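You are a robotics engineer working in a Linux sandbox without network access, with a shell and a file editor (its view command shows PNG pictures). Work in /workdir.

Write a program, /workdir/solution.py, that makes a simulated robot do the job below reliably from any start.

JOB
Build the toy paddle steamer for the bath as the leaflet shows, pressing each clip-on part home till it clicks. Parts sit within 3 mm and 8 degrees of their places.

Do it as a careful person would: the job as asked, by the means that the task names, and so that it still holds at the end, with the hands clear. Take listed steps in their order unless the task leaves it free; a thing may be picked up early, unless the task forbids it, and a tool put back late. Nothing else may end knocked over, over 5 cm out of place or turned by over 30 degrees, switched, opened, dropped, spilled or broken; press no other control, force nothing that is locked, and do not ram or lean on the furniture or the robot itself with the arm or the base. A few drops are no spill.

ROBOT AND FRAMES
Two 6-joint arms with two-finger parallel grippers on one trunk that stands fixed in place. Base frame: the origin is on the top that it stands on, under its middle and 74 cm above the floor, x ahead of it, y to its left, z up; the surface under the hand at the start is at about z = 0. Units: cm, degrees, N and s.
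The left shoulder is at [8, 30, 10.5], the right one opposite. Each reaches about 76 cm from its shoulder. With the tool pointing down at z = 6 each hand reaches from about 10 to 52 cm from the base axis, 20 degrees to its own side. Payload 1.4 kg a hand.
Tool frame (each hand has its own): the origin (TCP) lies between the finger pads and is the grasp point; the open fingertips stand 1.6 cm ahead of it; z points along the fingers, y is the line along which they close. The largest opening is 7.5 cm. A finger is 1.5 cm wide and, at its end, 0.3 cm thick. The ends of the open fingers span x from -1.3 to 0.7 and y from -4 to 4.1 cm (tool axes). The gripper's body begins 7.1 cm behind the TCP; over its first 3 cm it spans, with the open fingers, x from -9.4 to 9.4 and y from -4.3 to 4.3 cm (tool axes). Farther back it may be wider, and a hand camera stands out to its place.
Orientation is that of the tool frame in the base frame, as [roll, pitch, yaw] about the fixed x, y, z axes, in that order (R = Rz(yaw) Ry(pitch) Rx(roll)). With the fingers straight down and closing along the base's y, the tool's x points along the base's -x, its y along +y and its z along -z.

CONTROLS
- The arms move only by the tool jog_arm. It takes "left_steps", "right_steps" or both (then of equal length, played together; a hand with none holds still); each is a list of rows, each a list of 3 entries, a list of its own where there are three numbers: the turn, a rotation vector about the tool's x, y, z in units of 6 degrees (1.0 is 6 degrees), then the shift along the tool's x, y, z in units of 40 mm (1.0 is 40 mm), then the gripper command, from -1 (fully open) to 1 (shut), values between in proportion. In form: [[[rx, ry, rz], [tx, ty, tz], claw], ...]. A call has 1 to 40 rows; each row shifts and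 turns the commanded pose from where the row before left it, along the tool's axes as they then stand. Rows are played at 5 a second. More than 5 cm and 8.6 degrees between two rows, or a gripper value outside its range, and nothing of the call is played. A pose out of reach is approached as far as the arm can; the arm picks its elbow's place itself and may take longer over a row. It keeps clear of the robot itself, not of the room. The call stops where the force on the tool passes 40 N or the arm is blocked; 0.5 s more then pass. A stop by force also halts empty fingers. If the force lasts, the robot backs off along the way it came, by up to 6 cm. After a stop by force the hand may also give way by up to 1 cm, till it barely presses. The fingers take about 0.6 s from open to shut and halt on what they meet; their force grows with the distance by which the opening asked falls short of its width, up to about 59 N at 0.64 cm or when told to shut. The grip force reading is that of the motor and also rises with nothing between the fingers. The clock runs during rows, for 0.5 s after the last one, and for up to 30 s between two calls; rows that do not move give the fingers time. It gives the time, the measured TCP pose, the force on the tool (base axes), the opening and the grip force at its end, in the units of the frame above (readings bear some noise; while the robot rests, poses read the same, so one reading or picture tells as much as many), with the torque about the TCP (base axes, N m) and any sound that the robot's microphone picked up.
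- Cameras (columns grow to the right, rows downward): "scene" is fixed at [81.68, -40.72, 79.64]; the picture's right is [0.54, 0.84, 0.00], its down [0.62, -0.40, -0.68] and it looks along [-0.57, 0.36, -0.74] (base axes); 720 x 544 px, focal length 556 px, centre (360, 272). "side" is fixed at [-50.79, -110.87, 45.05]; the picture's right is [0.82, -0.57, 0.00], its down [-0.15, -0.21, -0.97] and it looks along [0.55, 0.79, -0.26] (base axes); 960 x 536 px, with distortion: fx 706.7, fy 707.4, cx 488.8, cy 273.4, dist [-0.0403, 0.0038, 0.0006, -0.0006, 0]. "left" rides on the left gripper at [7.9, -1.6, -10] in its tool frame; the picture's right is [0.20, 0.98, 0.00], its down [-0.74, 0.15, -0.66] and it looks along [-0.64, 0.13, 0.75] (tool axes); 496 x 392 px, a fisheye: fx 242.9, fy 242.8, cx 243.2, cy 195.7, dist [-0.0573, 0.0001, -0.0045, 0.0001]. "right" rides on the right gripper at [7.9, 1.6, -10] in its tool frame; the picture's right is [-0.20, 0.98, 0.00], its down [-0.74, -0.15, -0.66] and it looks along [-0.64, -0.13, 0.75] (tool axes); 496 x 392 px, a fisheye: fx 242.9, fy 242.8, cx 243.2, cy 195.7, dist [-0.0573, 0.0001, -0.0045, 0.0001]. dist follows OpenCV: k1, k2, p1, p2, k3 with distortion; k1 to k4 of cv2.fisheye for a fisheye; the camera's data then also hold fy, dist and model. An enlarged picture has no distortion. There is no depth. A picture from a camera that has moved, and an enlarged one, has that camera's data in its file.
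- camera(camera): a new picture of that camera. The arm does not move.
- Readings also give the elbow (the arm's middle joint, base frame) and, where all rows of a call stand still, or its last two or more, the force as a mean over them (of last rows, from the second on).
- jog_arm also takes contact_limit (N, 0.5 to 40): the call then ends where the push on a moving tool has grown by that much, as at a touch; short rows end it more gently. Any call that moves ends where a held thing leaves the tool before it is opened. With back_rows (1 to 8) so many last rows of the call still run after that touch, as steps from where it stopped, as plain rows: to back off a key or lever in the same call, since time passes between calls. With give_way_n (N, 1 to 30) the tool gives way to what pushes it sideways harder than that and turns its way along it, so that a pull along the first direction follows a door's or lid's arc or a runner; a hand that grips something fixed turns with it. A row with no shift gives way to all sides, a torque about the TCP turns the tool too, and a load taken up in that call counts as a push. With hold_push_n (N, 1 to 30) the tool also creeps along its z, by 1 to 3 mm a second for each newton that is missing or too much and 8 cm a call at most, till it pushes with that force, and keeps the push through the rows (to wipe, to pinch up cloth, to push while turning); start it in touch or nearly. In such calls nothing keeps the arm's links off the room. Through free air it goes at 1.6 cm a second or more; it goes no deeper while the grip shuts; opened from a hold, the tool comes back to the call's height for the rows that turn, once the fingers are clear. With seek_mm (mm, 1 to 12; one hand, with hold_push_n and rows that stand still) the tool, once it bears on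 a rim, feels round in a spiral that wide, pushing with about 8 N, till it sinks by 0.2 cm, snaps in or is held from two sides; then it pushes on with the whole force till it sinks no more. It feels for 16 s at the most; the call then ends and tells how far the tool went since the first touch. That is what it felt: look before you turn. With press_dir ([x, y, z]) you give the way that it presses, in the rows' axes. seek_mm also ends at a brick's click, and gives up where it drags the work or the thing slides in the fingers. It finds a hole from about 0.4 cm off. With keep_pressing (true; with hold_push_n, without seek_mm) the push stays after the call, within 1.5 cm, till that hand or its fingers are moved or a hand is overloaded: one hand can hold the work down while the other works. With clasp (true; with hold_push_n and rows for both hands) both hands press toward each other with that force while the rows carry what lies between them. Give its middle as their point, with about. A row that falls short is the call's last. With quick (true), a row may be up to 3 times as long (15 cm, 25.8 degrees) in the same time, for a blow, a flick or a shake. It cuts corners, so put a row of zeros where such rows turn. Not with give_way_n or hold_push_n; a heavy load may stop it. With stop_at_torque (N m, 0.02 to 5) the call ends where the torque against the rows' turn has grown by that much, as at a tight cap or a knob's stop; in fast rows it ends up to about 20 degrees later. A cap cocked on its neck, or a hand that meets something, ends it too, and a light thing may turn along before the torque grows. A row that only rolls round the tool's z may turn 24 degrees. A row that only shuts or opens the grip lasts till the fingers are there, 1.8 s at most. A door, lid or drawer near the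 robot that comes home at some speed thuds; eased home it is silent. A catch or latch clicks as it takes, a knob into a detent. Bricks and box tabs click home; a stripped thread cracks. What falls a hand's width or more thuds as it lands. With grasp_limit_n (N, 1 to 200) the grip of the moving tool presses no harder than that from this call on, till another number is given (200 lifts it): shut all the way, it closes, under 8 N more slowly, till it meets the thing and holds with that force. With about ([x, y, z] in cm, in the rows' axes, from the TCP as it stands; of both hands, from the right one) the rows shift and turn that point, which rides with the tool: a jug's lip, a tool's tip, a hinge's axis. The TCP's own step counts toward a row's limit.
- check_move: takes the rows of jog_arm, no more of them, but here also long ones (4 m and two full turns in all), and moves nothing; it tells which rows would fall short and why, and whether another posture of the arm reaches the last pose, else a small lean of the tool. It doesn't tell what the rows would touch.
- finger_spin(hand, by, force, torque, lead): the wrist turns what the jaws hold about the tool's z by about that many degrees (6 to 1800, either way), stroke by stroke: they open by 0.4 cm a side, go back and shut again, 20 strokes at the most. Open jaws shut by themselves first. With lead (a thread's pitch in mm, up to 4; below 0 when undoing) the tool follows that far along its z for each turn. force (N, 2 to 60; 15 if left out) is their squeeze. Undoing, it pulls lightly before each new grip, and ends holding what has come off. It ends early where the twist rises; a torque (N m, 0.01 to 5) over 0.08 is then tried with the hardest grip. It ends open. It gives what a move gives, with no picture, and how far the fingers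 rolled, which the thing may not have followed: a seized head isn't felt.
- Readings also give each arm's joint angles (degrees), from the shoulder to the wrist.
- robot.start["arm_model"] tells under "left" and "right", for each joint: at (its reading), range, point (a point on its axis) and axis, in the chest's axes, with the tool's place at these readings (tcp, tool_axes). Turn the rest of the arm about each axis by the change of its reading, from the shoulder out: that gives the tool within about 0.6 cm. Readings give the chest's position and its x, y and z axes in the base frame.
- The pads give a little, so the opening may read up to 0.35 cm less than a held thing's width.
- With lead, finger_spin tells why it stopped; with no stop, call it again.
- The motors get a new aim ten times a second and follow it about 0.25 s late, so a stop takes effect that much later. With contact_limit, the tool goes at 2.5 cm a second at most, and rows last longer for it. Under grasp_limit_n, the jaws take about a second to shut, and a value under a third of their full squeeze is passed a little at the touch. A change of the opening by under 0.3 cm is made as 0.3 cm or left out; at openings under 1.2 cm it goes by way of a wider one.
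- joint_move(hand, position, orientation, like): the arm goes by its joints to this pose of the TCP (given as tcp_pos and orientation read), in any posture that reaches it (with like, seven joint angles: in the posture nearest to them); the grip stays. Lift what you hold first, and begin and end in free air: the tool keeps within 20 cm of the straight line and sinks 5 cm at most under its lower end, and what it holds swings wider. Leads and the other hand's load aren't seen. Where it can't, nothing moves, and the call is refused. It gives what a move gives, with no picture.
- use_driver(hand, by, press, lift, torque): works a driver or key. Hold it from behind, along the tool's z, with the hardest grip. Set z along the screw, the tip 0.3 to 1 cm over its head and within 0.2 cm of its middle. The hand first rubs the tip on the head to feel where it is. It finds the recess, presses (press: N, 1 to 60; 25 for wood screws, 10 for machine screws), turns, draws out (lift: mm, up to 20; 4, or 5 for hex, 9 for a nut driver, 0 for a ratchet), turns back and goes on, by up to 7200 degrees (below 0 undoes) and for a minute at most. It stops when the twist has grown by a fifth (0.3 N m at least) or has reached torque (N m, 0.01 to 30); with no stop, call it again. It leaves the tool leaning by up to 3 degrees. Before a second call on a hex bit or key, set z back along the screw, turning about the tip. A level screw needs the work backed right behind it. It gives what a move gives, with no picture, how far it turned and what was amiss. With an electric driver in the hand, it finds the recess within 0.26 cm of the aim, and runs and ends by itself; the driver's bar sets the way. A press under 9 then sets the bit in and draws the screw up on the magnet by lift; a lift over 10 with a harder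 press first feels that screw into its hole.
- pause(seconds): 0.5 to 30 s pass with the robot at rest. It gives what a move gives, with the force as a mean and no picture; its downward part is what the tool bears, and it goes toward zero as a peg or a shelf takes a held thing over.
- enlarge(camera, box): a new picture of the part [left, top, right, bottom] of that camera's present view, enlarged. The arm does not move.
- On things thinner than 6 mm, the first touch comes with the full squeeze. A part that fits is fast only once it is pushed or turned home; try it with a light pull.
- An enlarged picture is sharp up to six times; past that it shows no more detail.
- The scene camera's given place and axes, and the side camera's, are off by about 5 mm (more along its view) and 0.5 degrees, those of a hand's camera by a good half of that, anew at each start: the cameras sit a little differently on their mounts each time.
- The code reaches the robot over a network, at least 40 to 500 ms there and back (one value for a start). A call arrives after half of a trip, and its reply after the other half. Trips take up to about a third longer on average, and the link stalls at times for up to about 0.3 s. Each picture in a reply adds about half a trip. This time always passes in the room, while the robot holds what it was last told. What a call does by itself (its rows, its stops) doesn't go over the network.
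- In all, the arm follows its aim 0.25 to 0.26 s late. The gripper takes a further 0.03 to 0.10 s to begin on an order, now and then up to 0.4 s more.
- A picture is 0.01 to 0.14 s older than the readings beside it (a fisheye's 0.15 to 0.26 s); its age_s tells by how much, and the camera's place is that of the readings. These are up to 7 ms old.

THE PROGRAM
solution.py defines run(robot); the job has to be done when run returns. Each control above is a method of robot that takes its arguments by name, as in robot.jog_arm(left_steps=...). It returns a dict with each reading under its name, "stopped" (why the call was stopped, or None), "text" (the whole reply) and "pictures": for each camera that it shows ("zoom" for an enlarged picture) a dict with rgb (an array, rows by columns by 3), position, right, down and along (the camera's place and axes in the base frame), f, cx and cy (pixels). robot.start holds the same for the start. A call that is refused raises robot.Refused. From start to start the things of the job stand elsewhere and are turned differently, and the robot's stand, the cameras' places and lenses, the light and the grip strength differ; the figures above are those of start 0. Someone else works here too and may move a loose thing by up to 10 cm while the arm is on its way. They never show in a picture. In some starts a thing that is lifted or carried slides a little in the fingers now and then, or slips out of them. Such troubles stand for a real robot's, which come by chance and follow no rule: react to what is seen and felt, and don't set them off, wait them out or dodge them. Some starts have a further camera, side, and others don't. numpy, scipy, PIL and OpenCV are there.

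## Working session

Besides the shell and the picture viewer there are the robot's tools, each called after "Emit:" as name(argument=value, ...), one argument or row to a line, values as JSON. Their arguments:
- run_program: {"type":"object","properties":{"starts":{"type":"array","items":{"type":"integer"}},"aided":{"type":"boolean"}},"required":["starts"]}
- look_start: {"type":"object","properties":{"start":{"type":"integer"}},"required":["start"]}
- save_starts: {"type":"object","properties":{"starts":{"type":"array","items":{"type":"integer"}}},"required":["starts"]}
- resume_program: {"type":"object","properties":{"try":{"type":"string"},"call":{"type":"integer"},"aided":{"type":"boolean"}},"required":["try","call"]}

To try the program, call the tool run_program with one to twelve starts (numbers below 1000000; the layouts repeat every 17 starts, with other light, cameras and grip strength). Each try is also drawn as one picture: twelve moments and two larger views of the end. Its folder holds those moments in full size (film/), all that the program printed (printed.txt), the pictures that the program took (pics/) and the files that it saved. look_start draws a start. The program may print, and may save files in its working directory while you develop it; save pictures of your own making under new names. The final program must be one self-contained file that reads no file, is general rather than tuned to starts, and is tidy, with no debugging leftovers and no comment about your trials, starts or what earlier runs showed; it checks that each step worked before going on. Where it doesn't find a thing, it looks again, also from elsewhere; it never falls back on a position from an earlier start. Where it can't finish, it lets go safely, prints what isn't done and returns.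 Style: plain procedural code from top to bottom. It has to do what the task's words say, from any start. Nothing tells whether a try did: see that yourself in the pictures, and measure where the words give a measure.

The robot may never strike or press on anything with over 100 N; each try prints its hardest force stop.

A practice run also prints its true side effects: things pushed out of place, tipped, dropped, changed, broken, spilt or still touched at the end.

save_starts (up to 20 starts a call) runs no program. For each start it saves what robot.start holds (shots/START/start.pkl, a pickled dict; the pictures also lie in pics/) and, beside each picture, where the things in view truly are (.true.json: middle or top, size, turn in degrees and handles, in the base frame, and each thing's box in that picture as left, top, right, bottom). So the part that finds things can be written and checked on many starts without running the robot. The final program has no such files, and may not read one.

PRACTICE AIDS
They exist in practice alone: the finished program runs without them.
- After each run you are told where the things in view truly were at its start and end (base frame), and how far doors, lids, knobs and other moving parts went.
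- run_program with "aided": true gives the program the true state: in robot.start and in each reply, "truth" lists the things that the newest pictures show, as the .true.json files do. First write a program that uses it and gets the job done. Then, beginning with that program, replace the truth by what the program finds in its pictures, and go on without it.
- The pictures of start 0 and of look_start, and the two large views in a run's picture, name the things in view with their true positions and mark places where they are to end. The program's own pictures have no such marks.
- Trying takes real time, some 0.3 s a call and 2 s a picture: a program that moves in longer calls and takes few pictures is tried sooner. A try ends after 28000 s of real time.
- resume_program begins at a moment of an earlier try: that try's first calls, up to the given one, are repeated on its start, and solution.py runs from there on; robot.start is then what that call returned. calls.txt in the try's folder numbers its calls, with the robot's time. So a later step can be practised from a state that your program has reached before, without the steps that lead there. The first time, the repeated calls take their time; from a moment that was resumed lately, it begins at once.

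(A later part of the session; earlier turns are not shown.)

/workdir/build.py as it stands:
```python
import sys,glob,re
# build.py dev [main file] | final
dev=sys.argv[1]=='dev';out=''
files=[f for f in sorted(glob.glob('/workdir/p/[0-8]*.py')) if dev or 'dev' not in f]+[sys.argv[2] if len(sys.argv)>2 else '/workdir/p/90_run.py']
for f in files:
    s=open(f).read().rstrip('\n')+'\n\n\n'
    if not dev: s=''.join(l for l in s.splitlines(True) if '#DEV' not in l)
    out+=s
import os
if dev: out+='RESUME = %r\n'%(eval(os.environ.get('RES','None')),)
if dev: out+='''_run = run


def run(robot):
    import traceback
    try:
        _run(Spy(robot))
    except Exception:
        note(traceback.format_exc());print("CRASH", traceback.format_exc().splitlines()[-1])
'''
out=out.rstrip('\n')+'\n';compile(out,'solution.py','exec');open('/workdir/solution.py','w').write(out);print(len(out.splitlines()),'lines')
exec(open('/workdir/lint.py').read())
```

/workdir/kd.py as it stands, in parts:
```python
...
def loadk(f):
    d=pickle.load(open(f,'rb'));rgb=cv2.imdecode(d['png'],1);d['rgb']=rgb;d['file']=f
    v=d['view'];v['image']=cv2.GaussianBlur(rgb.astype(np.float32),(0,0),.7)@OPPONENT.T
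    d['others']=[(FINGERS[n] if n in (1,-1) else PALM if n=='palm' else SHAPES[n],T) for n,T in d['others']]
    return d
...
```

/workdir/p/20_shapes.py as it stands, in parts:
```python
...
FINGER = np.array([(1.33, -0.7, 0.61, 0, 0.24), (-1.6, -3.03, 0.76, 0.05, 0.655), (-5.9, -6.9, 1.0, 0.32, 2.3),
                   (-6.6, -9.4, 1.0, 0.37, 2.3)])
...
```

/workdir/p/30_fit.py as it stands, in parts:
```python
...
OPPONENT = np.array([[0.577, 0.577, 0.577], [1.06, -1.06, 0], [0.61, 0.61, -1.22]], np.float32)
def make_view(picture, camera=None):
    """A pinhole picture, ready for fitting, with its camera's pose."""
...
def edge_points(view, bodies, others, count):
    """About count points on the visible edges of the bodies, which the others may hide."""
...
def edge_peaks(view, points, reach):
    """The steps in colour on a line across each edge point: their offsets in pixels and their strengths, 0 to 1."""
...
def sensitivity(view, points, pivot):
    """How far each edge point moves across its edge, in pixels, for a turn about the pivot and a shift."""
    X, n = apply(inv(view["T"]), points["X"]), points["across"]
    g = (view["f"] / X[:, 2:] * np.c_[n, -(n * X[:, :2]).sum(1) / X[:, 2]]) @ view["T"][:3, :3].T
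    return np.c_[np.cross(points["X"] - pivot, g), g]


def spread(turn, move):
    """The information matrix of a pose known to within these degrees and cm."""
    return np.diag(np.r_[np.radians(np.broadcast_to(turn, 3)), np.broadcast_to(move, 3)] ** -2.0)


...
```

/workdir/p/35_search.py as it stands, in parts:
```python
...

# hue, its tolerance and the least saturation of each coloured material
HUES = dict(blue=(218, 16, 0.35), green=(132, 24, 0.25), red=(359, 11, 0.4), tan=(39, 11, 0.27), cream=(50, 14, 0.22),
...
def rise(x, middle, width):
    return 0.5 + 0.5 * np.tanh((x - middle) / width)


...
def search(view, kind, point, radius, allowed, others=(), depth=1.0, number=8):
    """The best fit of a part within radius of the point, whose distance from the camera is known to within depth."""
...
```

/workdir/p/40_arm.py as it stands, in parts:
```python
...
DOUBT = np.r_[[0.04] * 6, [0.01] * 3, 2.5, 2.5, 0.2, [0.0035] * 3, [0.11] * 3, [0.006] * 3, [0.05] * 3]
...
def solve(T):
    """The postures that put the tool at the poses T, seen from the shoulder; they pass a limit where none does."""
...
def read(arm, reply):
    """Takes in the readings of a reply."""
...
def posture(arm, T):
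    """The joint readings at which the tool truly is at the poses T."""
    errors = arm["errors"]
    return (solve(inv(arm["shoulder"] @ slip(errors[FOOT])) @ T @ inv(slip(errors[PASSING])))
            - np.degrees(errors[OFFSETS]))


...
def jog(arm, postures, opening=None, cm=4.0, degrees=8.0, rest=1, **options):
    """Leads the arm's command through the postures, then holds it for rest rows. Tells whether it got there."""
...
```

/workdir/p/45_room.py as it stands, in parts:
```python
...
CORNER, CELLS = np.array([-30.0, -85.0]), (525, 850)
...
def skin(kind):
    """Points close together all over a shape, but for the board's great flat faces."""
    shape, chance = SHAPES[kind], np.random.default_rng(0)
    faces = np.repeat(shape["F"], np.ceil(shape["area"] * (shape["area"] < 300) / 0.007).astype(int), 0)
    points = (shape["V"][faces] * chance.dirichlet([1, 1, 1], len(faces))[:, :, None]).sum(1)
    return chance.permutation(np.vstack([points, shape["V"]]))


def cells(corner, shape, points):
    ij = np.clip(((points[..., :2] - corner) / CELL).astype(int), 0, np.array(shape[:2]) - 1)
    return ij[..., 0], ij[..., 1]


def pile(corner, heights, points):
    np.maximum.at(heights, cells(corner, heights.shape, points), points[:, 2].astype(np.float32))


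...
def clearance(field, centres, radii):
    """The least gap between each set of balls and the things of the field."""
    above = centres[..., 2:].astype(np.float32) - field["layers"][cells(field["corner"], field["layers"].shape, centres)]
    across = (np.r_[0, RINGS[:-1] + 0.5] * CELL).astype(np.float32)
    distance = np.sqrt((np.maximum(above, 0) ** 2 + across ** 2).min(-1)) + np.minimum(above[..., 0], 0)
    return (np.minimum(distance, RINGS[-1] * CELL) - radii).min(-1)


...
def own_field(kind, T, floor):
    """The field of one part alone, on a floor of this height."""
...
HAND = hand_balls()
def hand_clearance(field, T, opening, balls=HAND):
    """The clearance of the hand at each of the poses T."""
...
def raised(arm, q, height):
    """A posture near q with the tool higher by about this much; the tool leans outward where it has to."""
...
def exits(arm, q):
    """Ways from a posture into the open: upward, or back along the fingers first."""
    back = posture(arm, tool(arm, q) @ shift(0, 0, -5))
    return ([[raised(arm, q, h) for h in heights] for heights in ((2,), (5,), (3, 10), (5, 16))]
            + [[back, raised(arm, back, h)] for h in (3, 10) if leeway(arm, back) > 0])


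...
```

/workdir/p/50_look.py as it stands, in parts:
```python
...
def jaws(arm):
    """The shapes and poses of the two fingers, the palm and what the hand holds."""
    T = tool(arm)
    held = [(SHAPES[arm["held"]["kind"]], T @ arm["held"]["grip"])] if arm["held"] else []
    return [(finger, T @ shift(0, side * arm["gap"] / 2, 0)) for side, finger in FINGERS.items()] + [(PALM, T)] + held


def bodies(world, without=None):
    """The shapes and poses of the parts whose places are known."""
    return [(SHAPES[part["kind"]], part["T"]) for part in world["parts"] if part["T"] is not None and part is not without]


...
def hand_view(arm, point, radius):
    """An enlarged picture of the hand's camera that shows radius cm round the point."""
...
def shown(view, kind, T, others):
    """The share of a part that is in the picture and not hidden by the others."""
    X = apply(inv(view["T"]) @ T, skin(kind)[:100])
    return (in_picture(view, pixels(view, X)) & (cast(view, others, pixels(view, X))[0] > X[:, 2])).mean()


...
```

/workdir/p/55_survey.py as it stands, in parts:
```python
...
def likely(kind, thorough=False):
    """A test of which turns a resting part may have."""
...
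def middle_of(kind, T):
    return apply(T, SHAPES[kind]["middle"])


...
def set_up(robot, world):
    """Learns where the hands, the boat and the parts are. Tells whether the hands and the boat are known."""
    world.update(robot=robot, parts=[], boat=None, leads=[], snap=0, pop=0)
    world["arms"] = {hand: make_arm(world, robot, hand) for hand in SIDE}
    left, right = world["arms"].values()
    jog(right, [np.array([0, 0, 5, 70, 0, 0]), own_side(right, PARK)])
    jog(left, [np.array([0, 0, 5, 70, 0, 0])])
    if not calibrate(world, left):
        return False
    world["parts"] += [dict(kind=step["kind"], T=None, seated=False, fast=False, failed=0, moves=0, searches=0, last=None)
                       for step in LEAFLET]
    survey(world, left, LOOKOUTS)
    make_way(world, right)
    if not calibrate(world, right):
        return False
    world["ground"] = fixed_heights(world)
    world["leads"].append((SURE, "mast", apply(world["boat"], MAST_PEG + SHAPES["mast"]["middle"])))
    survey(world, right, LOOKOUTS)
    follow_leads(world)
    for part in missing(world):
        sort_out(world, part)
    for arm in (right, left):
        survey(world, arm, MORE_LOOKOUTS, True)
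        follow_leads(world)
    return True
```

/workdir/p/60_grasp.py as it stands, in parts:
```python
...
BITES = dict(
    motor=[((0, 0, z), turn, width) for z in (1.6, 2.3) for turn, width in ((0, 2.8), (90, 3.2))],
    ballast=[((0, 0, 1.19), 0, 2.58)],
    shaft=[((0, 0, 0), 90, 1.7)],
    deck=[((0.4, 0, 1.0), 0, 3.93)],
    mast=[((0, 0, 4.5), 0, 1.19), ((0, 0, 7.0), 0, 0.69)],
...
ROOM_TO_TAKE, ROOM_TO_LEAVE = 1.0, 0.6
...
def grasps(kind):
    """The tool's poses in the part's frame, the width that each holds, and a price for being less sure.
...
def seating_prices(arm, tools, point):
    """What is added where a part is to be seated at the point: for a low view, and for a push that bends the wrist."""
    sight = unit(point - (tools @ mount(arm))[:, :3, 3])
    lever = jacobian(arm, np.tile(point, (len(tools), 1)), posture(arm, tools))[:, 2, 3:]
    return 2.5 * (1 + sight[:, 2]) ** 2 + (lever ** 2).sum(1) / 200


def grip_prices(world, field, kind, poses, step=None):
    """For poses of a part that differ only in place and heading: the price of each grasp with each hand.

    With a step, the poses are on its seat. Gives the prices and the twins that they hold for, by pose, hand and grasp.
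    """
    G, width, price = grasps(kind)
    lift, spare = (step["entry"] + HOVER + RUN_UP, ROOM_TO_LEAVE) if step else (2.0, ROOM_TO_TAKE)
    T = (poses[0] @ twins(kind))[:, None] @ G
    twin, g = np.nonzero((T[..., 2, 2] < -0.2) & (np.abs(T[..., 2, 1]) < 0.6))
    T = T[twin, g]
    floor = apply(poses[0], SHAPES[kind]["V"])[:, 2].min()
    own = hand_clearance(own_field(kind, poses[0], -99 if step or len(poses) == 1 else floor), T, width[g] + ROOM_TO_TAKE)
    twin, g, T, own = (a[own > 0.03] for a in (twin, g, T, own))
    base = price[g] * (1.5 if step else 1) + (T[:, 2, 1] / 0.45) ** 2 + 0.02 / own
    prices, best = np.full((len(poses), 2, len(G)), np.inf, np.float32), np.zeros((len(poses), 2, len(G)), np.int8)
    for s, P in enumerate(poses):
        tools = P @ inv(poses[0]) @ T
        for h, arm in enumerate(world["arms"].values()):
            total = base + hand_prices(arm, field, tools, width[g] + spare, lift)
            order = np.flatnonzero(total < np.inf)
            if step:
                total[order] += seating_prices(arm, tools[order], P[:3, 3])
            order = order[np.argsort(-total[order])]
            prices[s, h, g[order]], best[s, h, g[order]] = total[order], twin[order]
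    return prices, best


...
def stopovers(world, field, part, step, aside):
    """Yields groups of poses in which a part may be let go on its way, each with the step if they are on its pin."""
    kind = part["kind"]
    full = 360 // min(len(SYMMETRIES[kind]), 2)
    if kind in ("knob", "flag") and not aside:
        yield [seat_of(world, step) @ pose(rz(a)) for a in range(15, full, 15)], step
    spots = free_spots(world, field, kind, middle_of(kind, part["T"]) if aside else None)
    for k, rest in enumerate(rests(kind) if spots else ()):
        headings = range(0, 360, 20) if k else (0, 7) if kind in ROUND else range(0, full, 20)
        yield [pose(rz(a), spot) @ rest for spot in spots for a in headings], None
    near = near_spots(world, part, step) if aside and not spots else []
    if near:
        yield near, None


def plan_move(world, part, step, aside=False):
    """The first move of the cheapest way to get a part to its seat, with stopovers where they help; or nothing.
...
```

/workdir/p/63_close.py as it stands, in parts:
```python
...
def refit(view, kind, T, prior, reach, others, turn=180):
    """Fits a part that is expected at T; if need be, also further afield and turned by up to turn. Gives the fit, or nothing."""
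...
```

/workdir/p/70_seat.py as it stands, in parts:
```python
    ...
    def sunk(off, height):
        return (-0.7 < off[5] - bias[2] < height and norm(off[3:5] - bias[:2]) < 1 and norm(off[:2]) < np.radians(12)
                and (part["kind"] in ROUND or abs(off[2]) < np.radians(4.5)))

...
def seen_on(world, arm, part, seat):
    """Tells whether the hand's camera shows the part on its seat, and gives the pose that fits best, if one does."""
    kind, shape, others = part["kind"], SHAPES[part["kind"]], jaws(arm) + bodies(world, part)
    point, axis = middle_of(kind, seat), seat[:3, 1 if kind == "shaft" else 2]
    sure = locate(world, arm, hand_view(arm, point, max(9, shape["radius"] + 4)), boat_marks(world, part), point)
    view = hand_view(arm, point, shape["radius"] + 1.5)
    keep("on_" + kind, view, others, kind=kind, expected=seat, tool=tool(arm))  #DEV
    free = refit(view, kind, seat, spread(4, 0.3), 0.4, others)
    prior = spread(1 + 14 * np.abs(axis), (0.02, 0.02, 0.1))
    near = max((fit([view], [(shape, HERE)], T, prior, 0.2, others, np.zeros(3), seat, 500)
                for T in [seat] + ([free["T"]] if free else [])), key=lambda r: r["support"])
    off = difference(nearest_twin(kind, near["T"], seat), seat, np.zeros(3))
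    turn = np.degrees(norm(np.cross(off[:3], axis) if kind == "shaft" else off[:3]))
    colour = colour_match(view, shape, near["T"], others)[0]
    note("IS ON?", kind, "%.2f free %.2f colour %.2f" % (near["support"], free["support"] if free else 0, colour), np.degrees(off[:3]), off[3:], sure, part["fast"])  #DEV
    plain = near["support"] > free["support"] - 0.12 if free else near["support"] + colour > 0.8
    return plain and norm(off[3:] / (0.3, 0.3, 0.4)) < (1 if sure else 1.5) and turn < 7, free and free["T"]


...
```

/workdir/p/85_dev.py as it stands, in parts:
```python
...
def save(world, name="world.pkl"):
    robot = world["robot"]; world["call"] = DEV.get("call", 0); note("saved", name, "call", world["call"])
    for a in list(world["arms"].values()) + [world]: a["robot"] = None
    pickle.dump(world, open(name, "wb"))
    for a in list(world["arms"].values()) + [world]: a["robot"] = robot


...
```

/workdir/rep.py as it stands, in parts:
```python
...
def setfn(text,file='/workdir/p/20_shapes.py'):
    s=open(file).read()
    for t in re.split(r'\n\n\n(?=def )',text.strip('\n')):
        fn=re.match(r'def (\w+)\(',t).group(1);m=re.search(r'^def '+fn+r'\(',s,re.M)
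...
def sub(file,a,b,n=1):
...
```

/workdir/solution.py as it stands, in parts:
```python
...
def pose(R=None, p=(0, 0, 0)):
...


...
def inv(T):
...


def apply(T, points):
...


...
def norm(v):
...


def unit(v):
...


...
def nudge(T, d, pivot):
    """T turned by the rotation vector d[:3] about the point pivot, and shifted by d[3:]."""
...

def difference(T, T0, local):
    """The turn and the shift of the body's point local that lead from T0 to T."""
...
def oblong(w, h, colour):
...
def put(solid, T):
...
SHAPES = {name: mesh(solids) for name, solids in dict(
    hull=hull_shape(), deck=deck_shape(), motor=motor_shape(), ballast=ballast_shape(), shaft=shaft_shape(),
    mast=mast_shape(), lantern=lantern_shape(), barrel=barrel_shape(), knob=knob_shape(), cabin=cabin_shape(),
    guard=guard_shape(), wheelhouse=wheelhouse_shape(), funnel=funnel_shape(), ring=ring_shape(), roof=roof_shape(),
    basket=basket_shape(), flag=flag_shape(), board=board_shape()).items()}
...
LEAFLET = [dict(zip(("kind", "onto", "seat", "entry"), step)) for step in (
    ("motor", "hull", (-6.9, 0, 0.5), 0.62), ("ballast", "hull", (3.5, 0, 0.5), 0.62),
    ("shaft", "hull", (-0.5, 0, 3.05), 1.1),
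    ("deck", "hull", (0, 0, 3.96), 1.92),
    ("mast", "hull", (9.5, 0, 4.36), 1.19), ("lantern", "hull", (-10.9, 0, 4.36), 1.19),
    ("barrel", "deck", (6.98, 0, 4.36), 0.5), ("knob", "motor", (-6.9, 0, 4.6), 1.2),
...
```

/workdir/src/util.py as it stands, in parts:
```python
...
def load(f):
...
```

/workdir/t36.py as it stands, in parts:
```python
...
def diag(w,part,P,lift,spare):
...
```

```bash
cd /workdir && grep -n '"each"\|"colour"\]\|make_view(\|"pop"\|fit(\[' p/*.py | grep -v "#DEV" | cut -c1-60 | awk -F: '{print $1":"$2}' | tr '\n' ' '; echo; grep -n "make_view(\|\"each\"\|\"pop\"\|result\[\"colour\"\]" p/*.py | cut -c1-140; for f in p/[0-79]*.py p/80_job.py; do awk -v f=$f 'length>120 && !/#DEV/ {print f":"NR": "$0}' $f; done
```

```text
p/30_fit.py:6 p/35_search.py:61 p/35_search.py:188 p/35_search.py:192 p/35_search.py:195 p/40_arm.py:91 p/50_look.py:37 p/50_look.py:46 p/50_look.py:73 p/50_look.py:74 p/55_survey.py:69 p/63_close.py:10 p/63_close.py:17 p/63_close.py:28 p/63_close.py:95 p/63_close.py:110 p/63_close.py:127 p/70_seat.py:157 p/85_dev.py:49 
p/30_fit.py:6:def make_view(picture, camera=None):
p/35_search.py:195:        result["colour"] = inside
p/40_arm.py:91:    for sound in ("snap", "pop"):
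p/50_look.py:37:    return make_view(reply["pictures"]["zoom"], camera(arm))
p/80_job.py:163:        note("RESULT", step["kind"], bool(done), "fast", done and done["fast"], world["snap"], world["pop"])  #DEV
p/85_dev.py:49:    world["robot"] = robot; robot.n = world.get("call", 0); world.setdefault("snap", 0); world.setdefault("pop", 0); world["g
p/20_shapes.py:140:     solids = [box(-39.44, 38.45, -20.97, 8.93, -0.9, 0, "wood"), put(oblong(76.42, 28.43, "mat"), shift(-0.5, -6.02, 0))]
p/35_search.py:23:     return rise(-saturation, -0.3, 0.07) * rise(value, 110 if colour == "white" else 35, 40 if colour == "white" else 15)
p/35_search.py:93:             TEMPLATES[kind].append((axes, np.concatenate(at), what[0], np.concatenate(what[1:]), np.concatenate(weight)))
p/40_arm.py:56:     """How far the postures lie inside the joints' limits, as read and as true; a straight elbow costs the wrist some."""
p/45_room.py:38:     above = centres[..., 2:].astype(np.float32) - field["layers"][cells(field["corner"], field["layers"].shape, centres)]
p/45_room.py:96:     balls += [(x, y, z, r, 0) for x, z, r in ((8.8, -11.2, 2.1), (5.5, -12.5, 1.2), (2, -12.5, 1.2)) for y in (-1.5, 1.5)]
p/45_room.py:159:     ways = [] if high else [[goal]] + [out + back[::-1] + [goal] for out in exits(arm, start) for back in exits(arm, goal)]
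p/50_look.py:15:     return [(SHAPES[part["kind"]], part["T"]) for part in world["parts"] if part["T"] is not None and part is not without]
p/50_look.py:126:     return view, result["T"] if result["support"] > 0.62 and shown(view, "hull", result["T"], jaws(arm)) > 0.75 else None
p/50_look.py:161:     for looks in ((33, 14, 0, 0), (30, 16, 20, 60), (30, 18, -20, -60), (32, 24, 0, 0), (32, 14, -20, 25), (32, 14, 20, -25)):
p/50_look.py:181:             arm.update(errors=np.r_[np.zeros(21), max(mounts, key=lambda found: found[0])[1]], doubt=np.diag(DOUBT ** 2))
p/55_survey.py:41:         if part["seated"] and norm((middle_of(part["kind"], part["T"]) - point)[:2]) < SHAPES[part["kind"]]["radius"] + reach:
p/55_survey.py:227:             options.append([0.1 * norm(to_eye) + slant + 2 * max(1.5 - clearance(field, line, 0), 0), unit(to_eye), arm, each])
p/55_survey.py:321:     world["parts"] += [dict(kind=step["kind"], T=None, seated=False, fast=False, failed=0, moves=0, searches=0, last=None)
p/60_grasp.py:24:                  barrel=((0, 0, 1.3), 2.6), knob=((0, 0, 1.4), 2.8), flag=((0, 0, 1.0), 2.0), basket=((0, 0, 0.75), 1.5))
p/60_grasp.py:51:                     past = np.max([w, u - FINGER[0, 2] + 0.05 * w, 0.78 * (FINGER[0, 1] - u) + 0.62 * w], 0).min(initial=9)
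p/60_grasp.py:116:     own = hand_clearance(own_field(kind, poses[0], -99 if step or len(poses) == 1 else floor), T, width[g] + ROOM_TO_TAKE)
p/63_close.py:14:     """Fits a part that is expected at T; if need be, also further afield and turned by up to turn. Gives the fit, or nothing."""
p/63_close.py:66:         if (part is not without and norm(apply(part["T"], skin(kind)[:200]) - point).min() < SHAPES[without["kind"]]["radius"] + 3
p/63_close.py:79:     view, others = hand_view(arm, middle_of(kind, expected), SHAPES[kind]["radius"] + 1.5), jaws(arm)[:3] + bodies(world)
p/63_close.py:84:         off, sight = apply(T, part["taken"]) - middle_of(kind, result["T"]), unit(middle_of(kind, expected) - view["T"][:3, 3])
p/63_close.py:127:         results = [fit([view], [(shape, HERE)], T, spread((0.7, 0.7, 5), 0.5), 0.3, others, count=500, rounds=4) for T in turned]
p/65_hold.py:76:     """An opening that leaves room round a part of this width: generous, unless the fingers would then touch something."""
p/65_hold.py:114:         jog(arm, [raised(arm, posture(arm, goal), h) + arm["lag"] for h in np.linspace(over, 0.8, 4)[1:]], cm=0.6, rest=0)
p/70_seat.py:38:     """Hovers the held part over the pose end, offset by aim. Gives the pose under it, or nothing if it can't get there."""
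p/70_seat.py:121:         if (k or entry > 1.5) and move["last"] and world["snap"] == snaps and sunk(off, entry + 0.5) and not sunk(off, within):
p/70_seat.py:210:         prices = (hand_prices(arm, field, tools, np.full(len(tools), opening), 2) + 2 * seating_prices(arm, tools, point)
p/70_seat.py:217:     """Presses on a seated part with the fingertips, in one way and then in another, till it snaps or is off its seat."""
p/80_job.py:34:     """Moves a loose part aside that keeps this one from being put on for less than the price. Tells if there was one."""
p/80_job.py:119:         move = min(filter(None, (plan_move(world, part, step) for part in parts)), key=lambda m: m["price"], default=None)
```

```bash
cd /workdir && cat > /tmp/ref.py <<'E'
import sys; sys.path.insert(0,'/workdir')
from kd import *
out=[]
for f in sorted(glob.glob('runs/034_start270/k/*_at_*.pkl'))[::6]:
    d=pickle.load(open(f,'rb')); d=loadk(f)
    r=refit(d['view'],d['kind'],d['expected'],spread(5,(.8,.8,.3)),.8,d['others'])
    out.append(np.r_[r['T'].ravel(),r['support']] if r else np.zeros(17))
    s=search(d['view'],d['kind'],middle_of(d['kind'],d['expected']),1.2,likely(d['kind'],True),d['others'])
    out.append(np.r_[s['T'].ravel(),s['score']])
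out.append(np.r_[[grasps(k)[2].sum() for k in BITES],HAND.sum()])
out.append(np.r_[[s['V'].sum() for s in SHAPES.values()]][-17:])
np.save(sys.argv[1],np.array(out)); print(len(out))
E
python /tmp/ref.py /tmp/before.npy; cat > /tmp/e.py <<'E'
import sys,glob; sys.path.insert(0,'/workdir')
from rep import *
for f in glob.glob('/workdir/p/*.py'):
    s=open(f).read(); open(f,'w').write(s.replace('fit([view], ','fit(view, '))
setfn('''def make_view(picture, camera):
    """A pinhole picture, ready for fitting, with its camera's pose."""
    rgb = cv2.GaussianBlur(picture["rgb"].astype(np.float32), (0, 0), 0.7)
    return dict(T=camera, f=picture["f"], c=np.array([picture["cx"], picture["cy"]]) - 0.5, image=rgb @ OPPONENT.T,
                size=np.array(rgb.shape[1::-1]))


def match(J, where, strength, d, sigma):
    """Soft pairing of model edges with steps in the picture: the weight and the aim of each edge point."""
    w = strength * np.exp(-0.5 * ((where - (J @ d)[:, None]) / sigma) ** 2)
    total = w.sum(1)
    return total / (total + 0.12), (w * where).sum(1) / (total + 1e-12)


def fit(view, pieces, T, prior, reach, others=(), pivot=None, mean=None, count=300, rounds=3):
    """Fits a body of pieces (mesh, pose in the body) to the view, from T on, searching reach cm round its edges.

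    The prior is the information matrix of the pose mean (else T), taken about the body's point pivot.
    """
    pivot = apply(pieces[0][1], pieces[0][0]["middle"]) if pivot is None else pivot
    mean = T if mean is None else mean
    result = dict(T=T, support=0.0, points=0, data=0 * prior)
    for k in range(rounds):
        centre, points = apply(T, pivot), edge_points(view, [(shape, T @ M) for shape, M in pieces], others, count)
        if len(points["uv"]) < 8:
            break
        scale = view["f"] / np.median(apply(inv(view["T"]), points["X"])[:, 2])
        px = int(np.clip(reach * scale / 2.5 ** k, 3, 40))
        J, (where, strength) = sensitivity(view, points, centre), edge_peaks(view, points, px)
        off, d = difference(T, mean, pivot), np.zeros(6)
        for share in (0.6, 0.45, 0.33, 0.25, 0.18, 0.13, 0.1):
            sigma = max(share * px, 0.8)
            w, aim = match(J, where, strength, d, sigma)
            JW = J.T * (w / sigma ** 2)
            d = np.linalg.solve(JW @ J + prior, JW @ aim - prior @ off)
        T = nudge(T, d, centre)
        w, worth = match(J, where, strength, d, 0.8)[0], np.where(points["border"], 1.0, 0.4)
        result = dict(T=T, support=w @ worth / worth.sum(), points=len(w), data=JW @ J)
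    return result''','/workdir/p/30_fit.py')
sub('p/35_search.py','        result["colour"] = inside\n','')
sub('p/35_search.py','# hue, its tolerance and the least saturation of each coloured material','# The hue, its tolerance and the least saturation of each coloured material.')
sub('p/40_arm.py','''    for sound in ("snap", "pop"):
        arm["world"][sound] += sound in str(reply.get("heard"))
''','''    arm["world"]["snap"] += "snap" in str(reply.get("heard"))
''')
sub('p/80_job.py',', world["snap"], world["pop"])',', world["snap"])')
sub('p/55_survey.py','snap=0, pop=0','snap=0')
sub('p/20_shapes.py','"wood"), put(oblong(76.42','"wood"),\n              put(oblong(76.42')
sub('p/35_search.py','''    return rise(-saturation, -0.3, 0.07) * rise(value, 110 if colour == "white" else 35, 40 if colour == "white" else 15)''','''    return rise(-saturation, -0.3, 0.07) * (rise(value, 110, 40) if colour == "white" else rise(value, 35, 15))''')
sub('p/35_search.py','what[0], np.concatenate(what[1:]), np.concatenate(weight)))','what[0], np.concatenate(what[1:]),\n                                    np.concatenate(weight)))')
sub('p/40_arm.py','''"""How far the postures lie inside the joints' limits, as read and as true; a straight elbow costs the wrist some."""''','''"""How far the postures lie inside the joints' limits, read and true; a straight elbow costs the wrist some."""''')
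sub('p/45_room.py','''    above = centres[..., 2:].astype(np.float32) - field["layers"][cells(field["corner"], field["layers"].shape, centres)]
''','''    layers = field["layers"]
    above = centres[..., 2:].astype(np.float32) - layers[cells(field["corner"], layers.shape, centres)]
''')
sub('p/45_room.py','(2, -12.5, 1.2)) for y in (-1.5, 1.5)]','(2, -12.5, 1.2))\n              for y in (-1.5, 1.5)]')
sub('p/45_room.py','''    ways = [] if high else [[goal]] + [out + back[::-1] + [goal] for out in exits(arm, start) for back in exits(arm, goal)]
''','''    ways = [] if high else [[goal]] + [out + back[::-1] + [goal] for out in exits(arm, start)
                                       for back in exits(arm, goal)]
''')
sub('p/50_look.py','''for part in world["parts"] if part["T"] is not None and part is not without]''','''for part in world["parts"]
            if part["T"] is not None and part is not without]''')
sub('p/50_look.py','''    return view, result["T"] if result["support"] > 0.62 and shown(view, "hull", result["T"], jaws(arm)) > 0.75 else None
''','''    found = result["support"] > 0.62 and shown(view, "hull", result["T"], jaws(arm)) > 0.75
    return view, result["T"] if found else None
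''')
sub('p/50_look.py','(32, 24, 0, 0), (32, 14, -20, 25)','(32, 24, 0, 0),\n                  (32, 14, -20, 25)')
sub('p/50_look.py','''[1]], doubt=np.diag(DOUBT ** 2))''','''[1]],
                       doubt=np.diag(DOUBT ** 2))''')
sub('p/55_survey.py','''        if part["seated"] and norm((middle_of(part["kind"], part["T"]) - point)[:2]) < SHAPES[part["kind"]]["radius"] + reach:
            pile(CORNER, built, apply(part["T"], skin(part["kind"])))
''','''        kind = part["kind"]
        if part["seated"] and norm((middle_of(kind, part["T"]) - point)[:2]) < SHAPES[kind]["radius"] + reach:
            pile(CORNER, built, apply(part["T"], skin(kind)))
''')
sub('p/55_survey.py','''            options.append([0.1 * norm(to_eye) + slant + 2 * max(1.5 - clearance(field, line, 0), 0), unit(to_eye), arm, each])
''','''            blocked = 2 * max(1.5 - clearance(field, line, 0), 0)
            options.append([0.1 * norm(to_eye) + slant + blocked, unit(to_eye), arm, each])
''')
sub('p/55_survey.py','''failed=0, moves=0, searches=0, last=None)
                       for step in LEAFLET]''','''failed=0, moves=0, searches=0,
                            last=None) for step in LEAFLET]''')
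sub('p/60_grasp.py','''flag=((0, 0, 1.0), 2.0), basket=''','''flag=((0, 0, 1.0), 2.0),
                 basket=''')
sub('p/60_grasp.py','''                    past = np.max([w, u - FINGER[0, 2] + 0.05 * w, 0.78 * (FINGER[0, 1] - u) + 0.62 * w], 0).min(initial=9)
''','''                    edges = w, u - FINGER[0, 2] + 0.05 * w, 0.78 * (FINGER[0, 1] - u) + 0.62 * w
                    past = np.max(edges, 0).min(initial=9)
''')
sub('p/60_grasp.py','''    floor = apply(poses[0], SHAPES[kind]["V"])[:, 2].min()
    own = hand_clearance(own_field(kind, poses[0], -99 if step or len(poses) == 1 else floor), T, width[g] + ROOM_TO_TAKE)
''','''    floor = -99 if step or len(poses) == 1 else apply(poses[0], SHAPES[kind]["V"])[:, 2].min()
    own = hand_clearance(own_field(kind, poses[0], floor), T, width[g] + ROOM_TO_TAKE)
''')
sub('p/63_close.py','''"""Fits a part that is expected at T; if need be, also further afield and turned by up to turn. Gives the fit, or nothing."""''','''"""The fit of a part that is expected at T, or nothing; if need be, further afield and turned by up to turn."""''')
sub('p/63_close.py','''        kind = part["kind"]
        if (part is not without and norm(apply(part["T"], skin(kind)[:200]) - point).min() < SHAPES[without["kind"]]["radius"] + 3
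                and shown(view, kind, part["T"], jaws(arm) + bodies(world, part)) > 0.75):
''','''        near = norm(apply(part["T"], skin(part["kind"])[:200]) - point).min() < SHAPES[without["kind"]]["radius"] + 3
        if part is not without and near and shown(view, part["kind"], part["T"], jaws(arm) + bodies(world, part)) > 0.75:
''')
sub('p/63_close.py','''        if part is not without and near and shown(view, part["kind"], part["T"], jaws(arm) + bodies(world, part)) > 0.75:
''','''        others = jaws(arm) + bodies(world, part)
        if part is not without and near and shown(view, part["kind"], part["T"], others) > 0.75:
''')
sub('p/63_close.py','''    view, others = hand_view(arm, middle_of(kind, expected), SHAPES[kind]["radius"] + 1.5), jaws(arm)[:3] + bodies(world)
''','''    view = hand_view(arm, middle_of(kind, expected), SHAPES[kind]["radius"] + 1.5)
    others = jaws(arm)[:3] + bodies(world)
''')
sub('p/63_close.py','''        off, sight = apply(T, part["taken"]) - middle_of(kind, result["T"]), unit(middle_of(kind, expected) - view["T"][:3, 3])
''','''        off = apply(T, part["taken"]) - middle_of(kind, result["T"])
        sight = unit(middle_of(kind, expected) - view["T"][:3, 3])
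''')
sub('p/63_close.py','''0.3, others, count=500, rounds=4) for T in turned]''','''0.3, others, count=500, rounds=4)
                   for T in turned]''')
sub('p/65_hold.py','''"""An opening that leaves room round a part of this width: generous, unless the fingers would then touch something."""''','''"""An opening with room round a part of this width: generous, unless the fingers would then touch something."""''')
sub('p/65_hold.py','''        jog(arm, [raised(arm, posture(arm, goal), h) + arm["lag"] for h in np.linspace(over, 0.8, 4)[1:]], cm=0.6, rest=0)
''','''        heights = np.linspace(over, 0.8, 4)[1:]
        jog(arm, [raised(arm, posture(arm, goal), height) + arm["lag"] for height in heights], cm=0.6, rest=0)
''')
sub('p/70_seat.py','''"""Hovers the held part over the pose end, offset by aim. Gives the pose under it, or nothing if it can't get there."""''','''"""Hovers the held part over the pose end, offset by aim. Gives the pose under it, or nothing if that fails."""''')
sub('p/70_seat.py','''        if (k or entry > 1.5) and move["last"] and world["snap"] == snaps and sunk(off, entry + 0.5) and not sunk(off, within):
''','''        on_the_rim = world["snap"] == snaps and sunk(off, entry + 0.5) and not sunk(off, within)
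        if on_the_rim and move["last"] and (k or entry > 1.5):
''')
sub('p/70_seat.py','''opening), 2) + 2 * seating_prices(arm, tools, point)
                  + (3 + 20''','''opening), 2)
                  + 2 * seating_prices(arm, tools, point) + (3 + 20''')
sub('p/70_seat.py','''"""Presses on a seated part with the fingertips, in one way and then in another, till it snaps or is off its seat."""''','''"""Presses on a seated part with the fingertips, in one way and another, till it snaps or is off its seat."""''')
sub('p/80_job.py','''"""Moves a loose part aside that keeps this one from being put on for less than the price. Tells if there was one."""''','''"""Moves a loose part aside that keeps this one from being put on for less than the price. Tells if it did."""''')
sub('p/80_job.py','''        move = min(filter(None, (plan_move(world, part, step) for part in parts)), key=lambda m: m["price"], default=None)
''','''        moves = [plan_move(world, part, step) for part in parts]
        move = min(filter(None, moves), key=lambda move: move["price"], default=None)
''')
E
python /tmp/e.py; python /tmp/ref.py /tmp/after.npy; python -c "
import numpy as np; print(np.abs(np.load('/tmp/before.npy')-np.load('/tmp/after.npy')).max(1))"; python build.py final; awk 'length>120' solution.py; grep -n "fit(\[" p/*.py | head; grep -n -B3 -A12 "^def look_round" p/63_close.py
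```

```text
26
26
[0. 0. 0. 0. 0. 0. 0. 0. 0. 0. 0. 0. 0. 0. 0. 0. 0. 0. 0. 0. 0. 0. 0. 0.
 0. 0.]
2742 lines
57-    return bool(free)
58-
59-
60:def look_round(world, arm, point, without):
61-    """Takes the hand's bearings, and renews the poses of the loose parts next to the point that are in plain view."""
62-    view = hand_view(arm, point, 40)
63-    locate(world, arm, view, landmarks_of(world), point)
64-    for part in loose_parts(world):
65-        near = norm(apply(part["T"], skin(part["kind"])[:200]) - point).min() < SHAPES[without["kind"]]["radius"] + 3
66-        others = jaws(arm) + bodies(world, part)
67-        if part is not without and near and shown(view, part["kind"], part["T"], others) > 0.75:
68-            look_at(world, arm, part, 0.8)
69-
70-
71-def look_in_hand(world, arm):
72-    """Renews the pose of the held part in the hand. Tells whether it was seen there.
```

```bash
cd /workdir && ls && ls runs | tail -15
```

```text
build.py
cmp.py
dev.py
e.py
e1.py
e2.py
ed32.py
kd.py
kv.py
lg.sh
lint.py
m1.py
o1.txt
o2.txt
p
p_bak025
p_bak029
p_bak030
p_bak034
p_bak034b
pics
pics.py
pn.sh
rep.py
runs
shapefit.py
shots
sm.py
solution.py
src
start0
t1.py
t10.py
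t11.py
t12.py
t13.py
t14.py
t15.py
t16.py
t17.py
t18.py
t19.py
t2.py
t20.py
t21.py
t22.py
t23.py
t24.py
t25.py
t26.py
t27.py
t28.py
t3.py
t30.py
t31.py
t32.py
t33.py
t34.py
t35.py
t36.py
t37.py
t38.py
t39.py
t4.py
t40.py
t41.py
t42.py
t43.py
t44.py
t5.py
t6.py
t7.py
t8.py
t9.py
tst.py
v
x
032_start2
032_start5
033_start2
034_start103
034_start123
034_start142
034_start160
034_start179
034_start197
034_start215
034_start234
034_start252
034_start270
034_start288
034_start301
```

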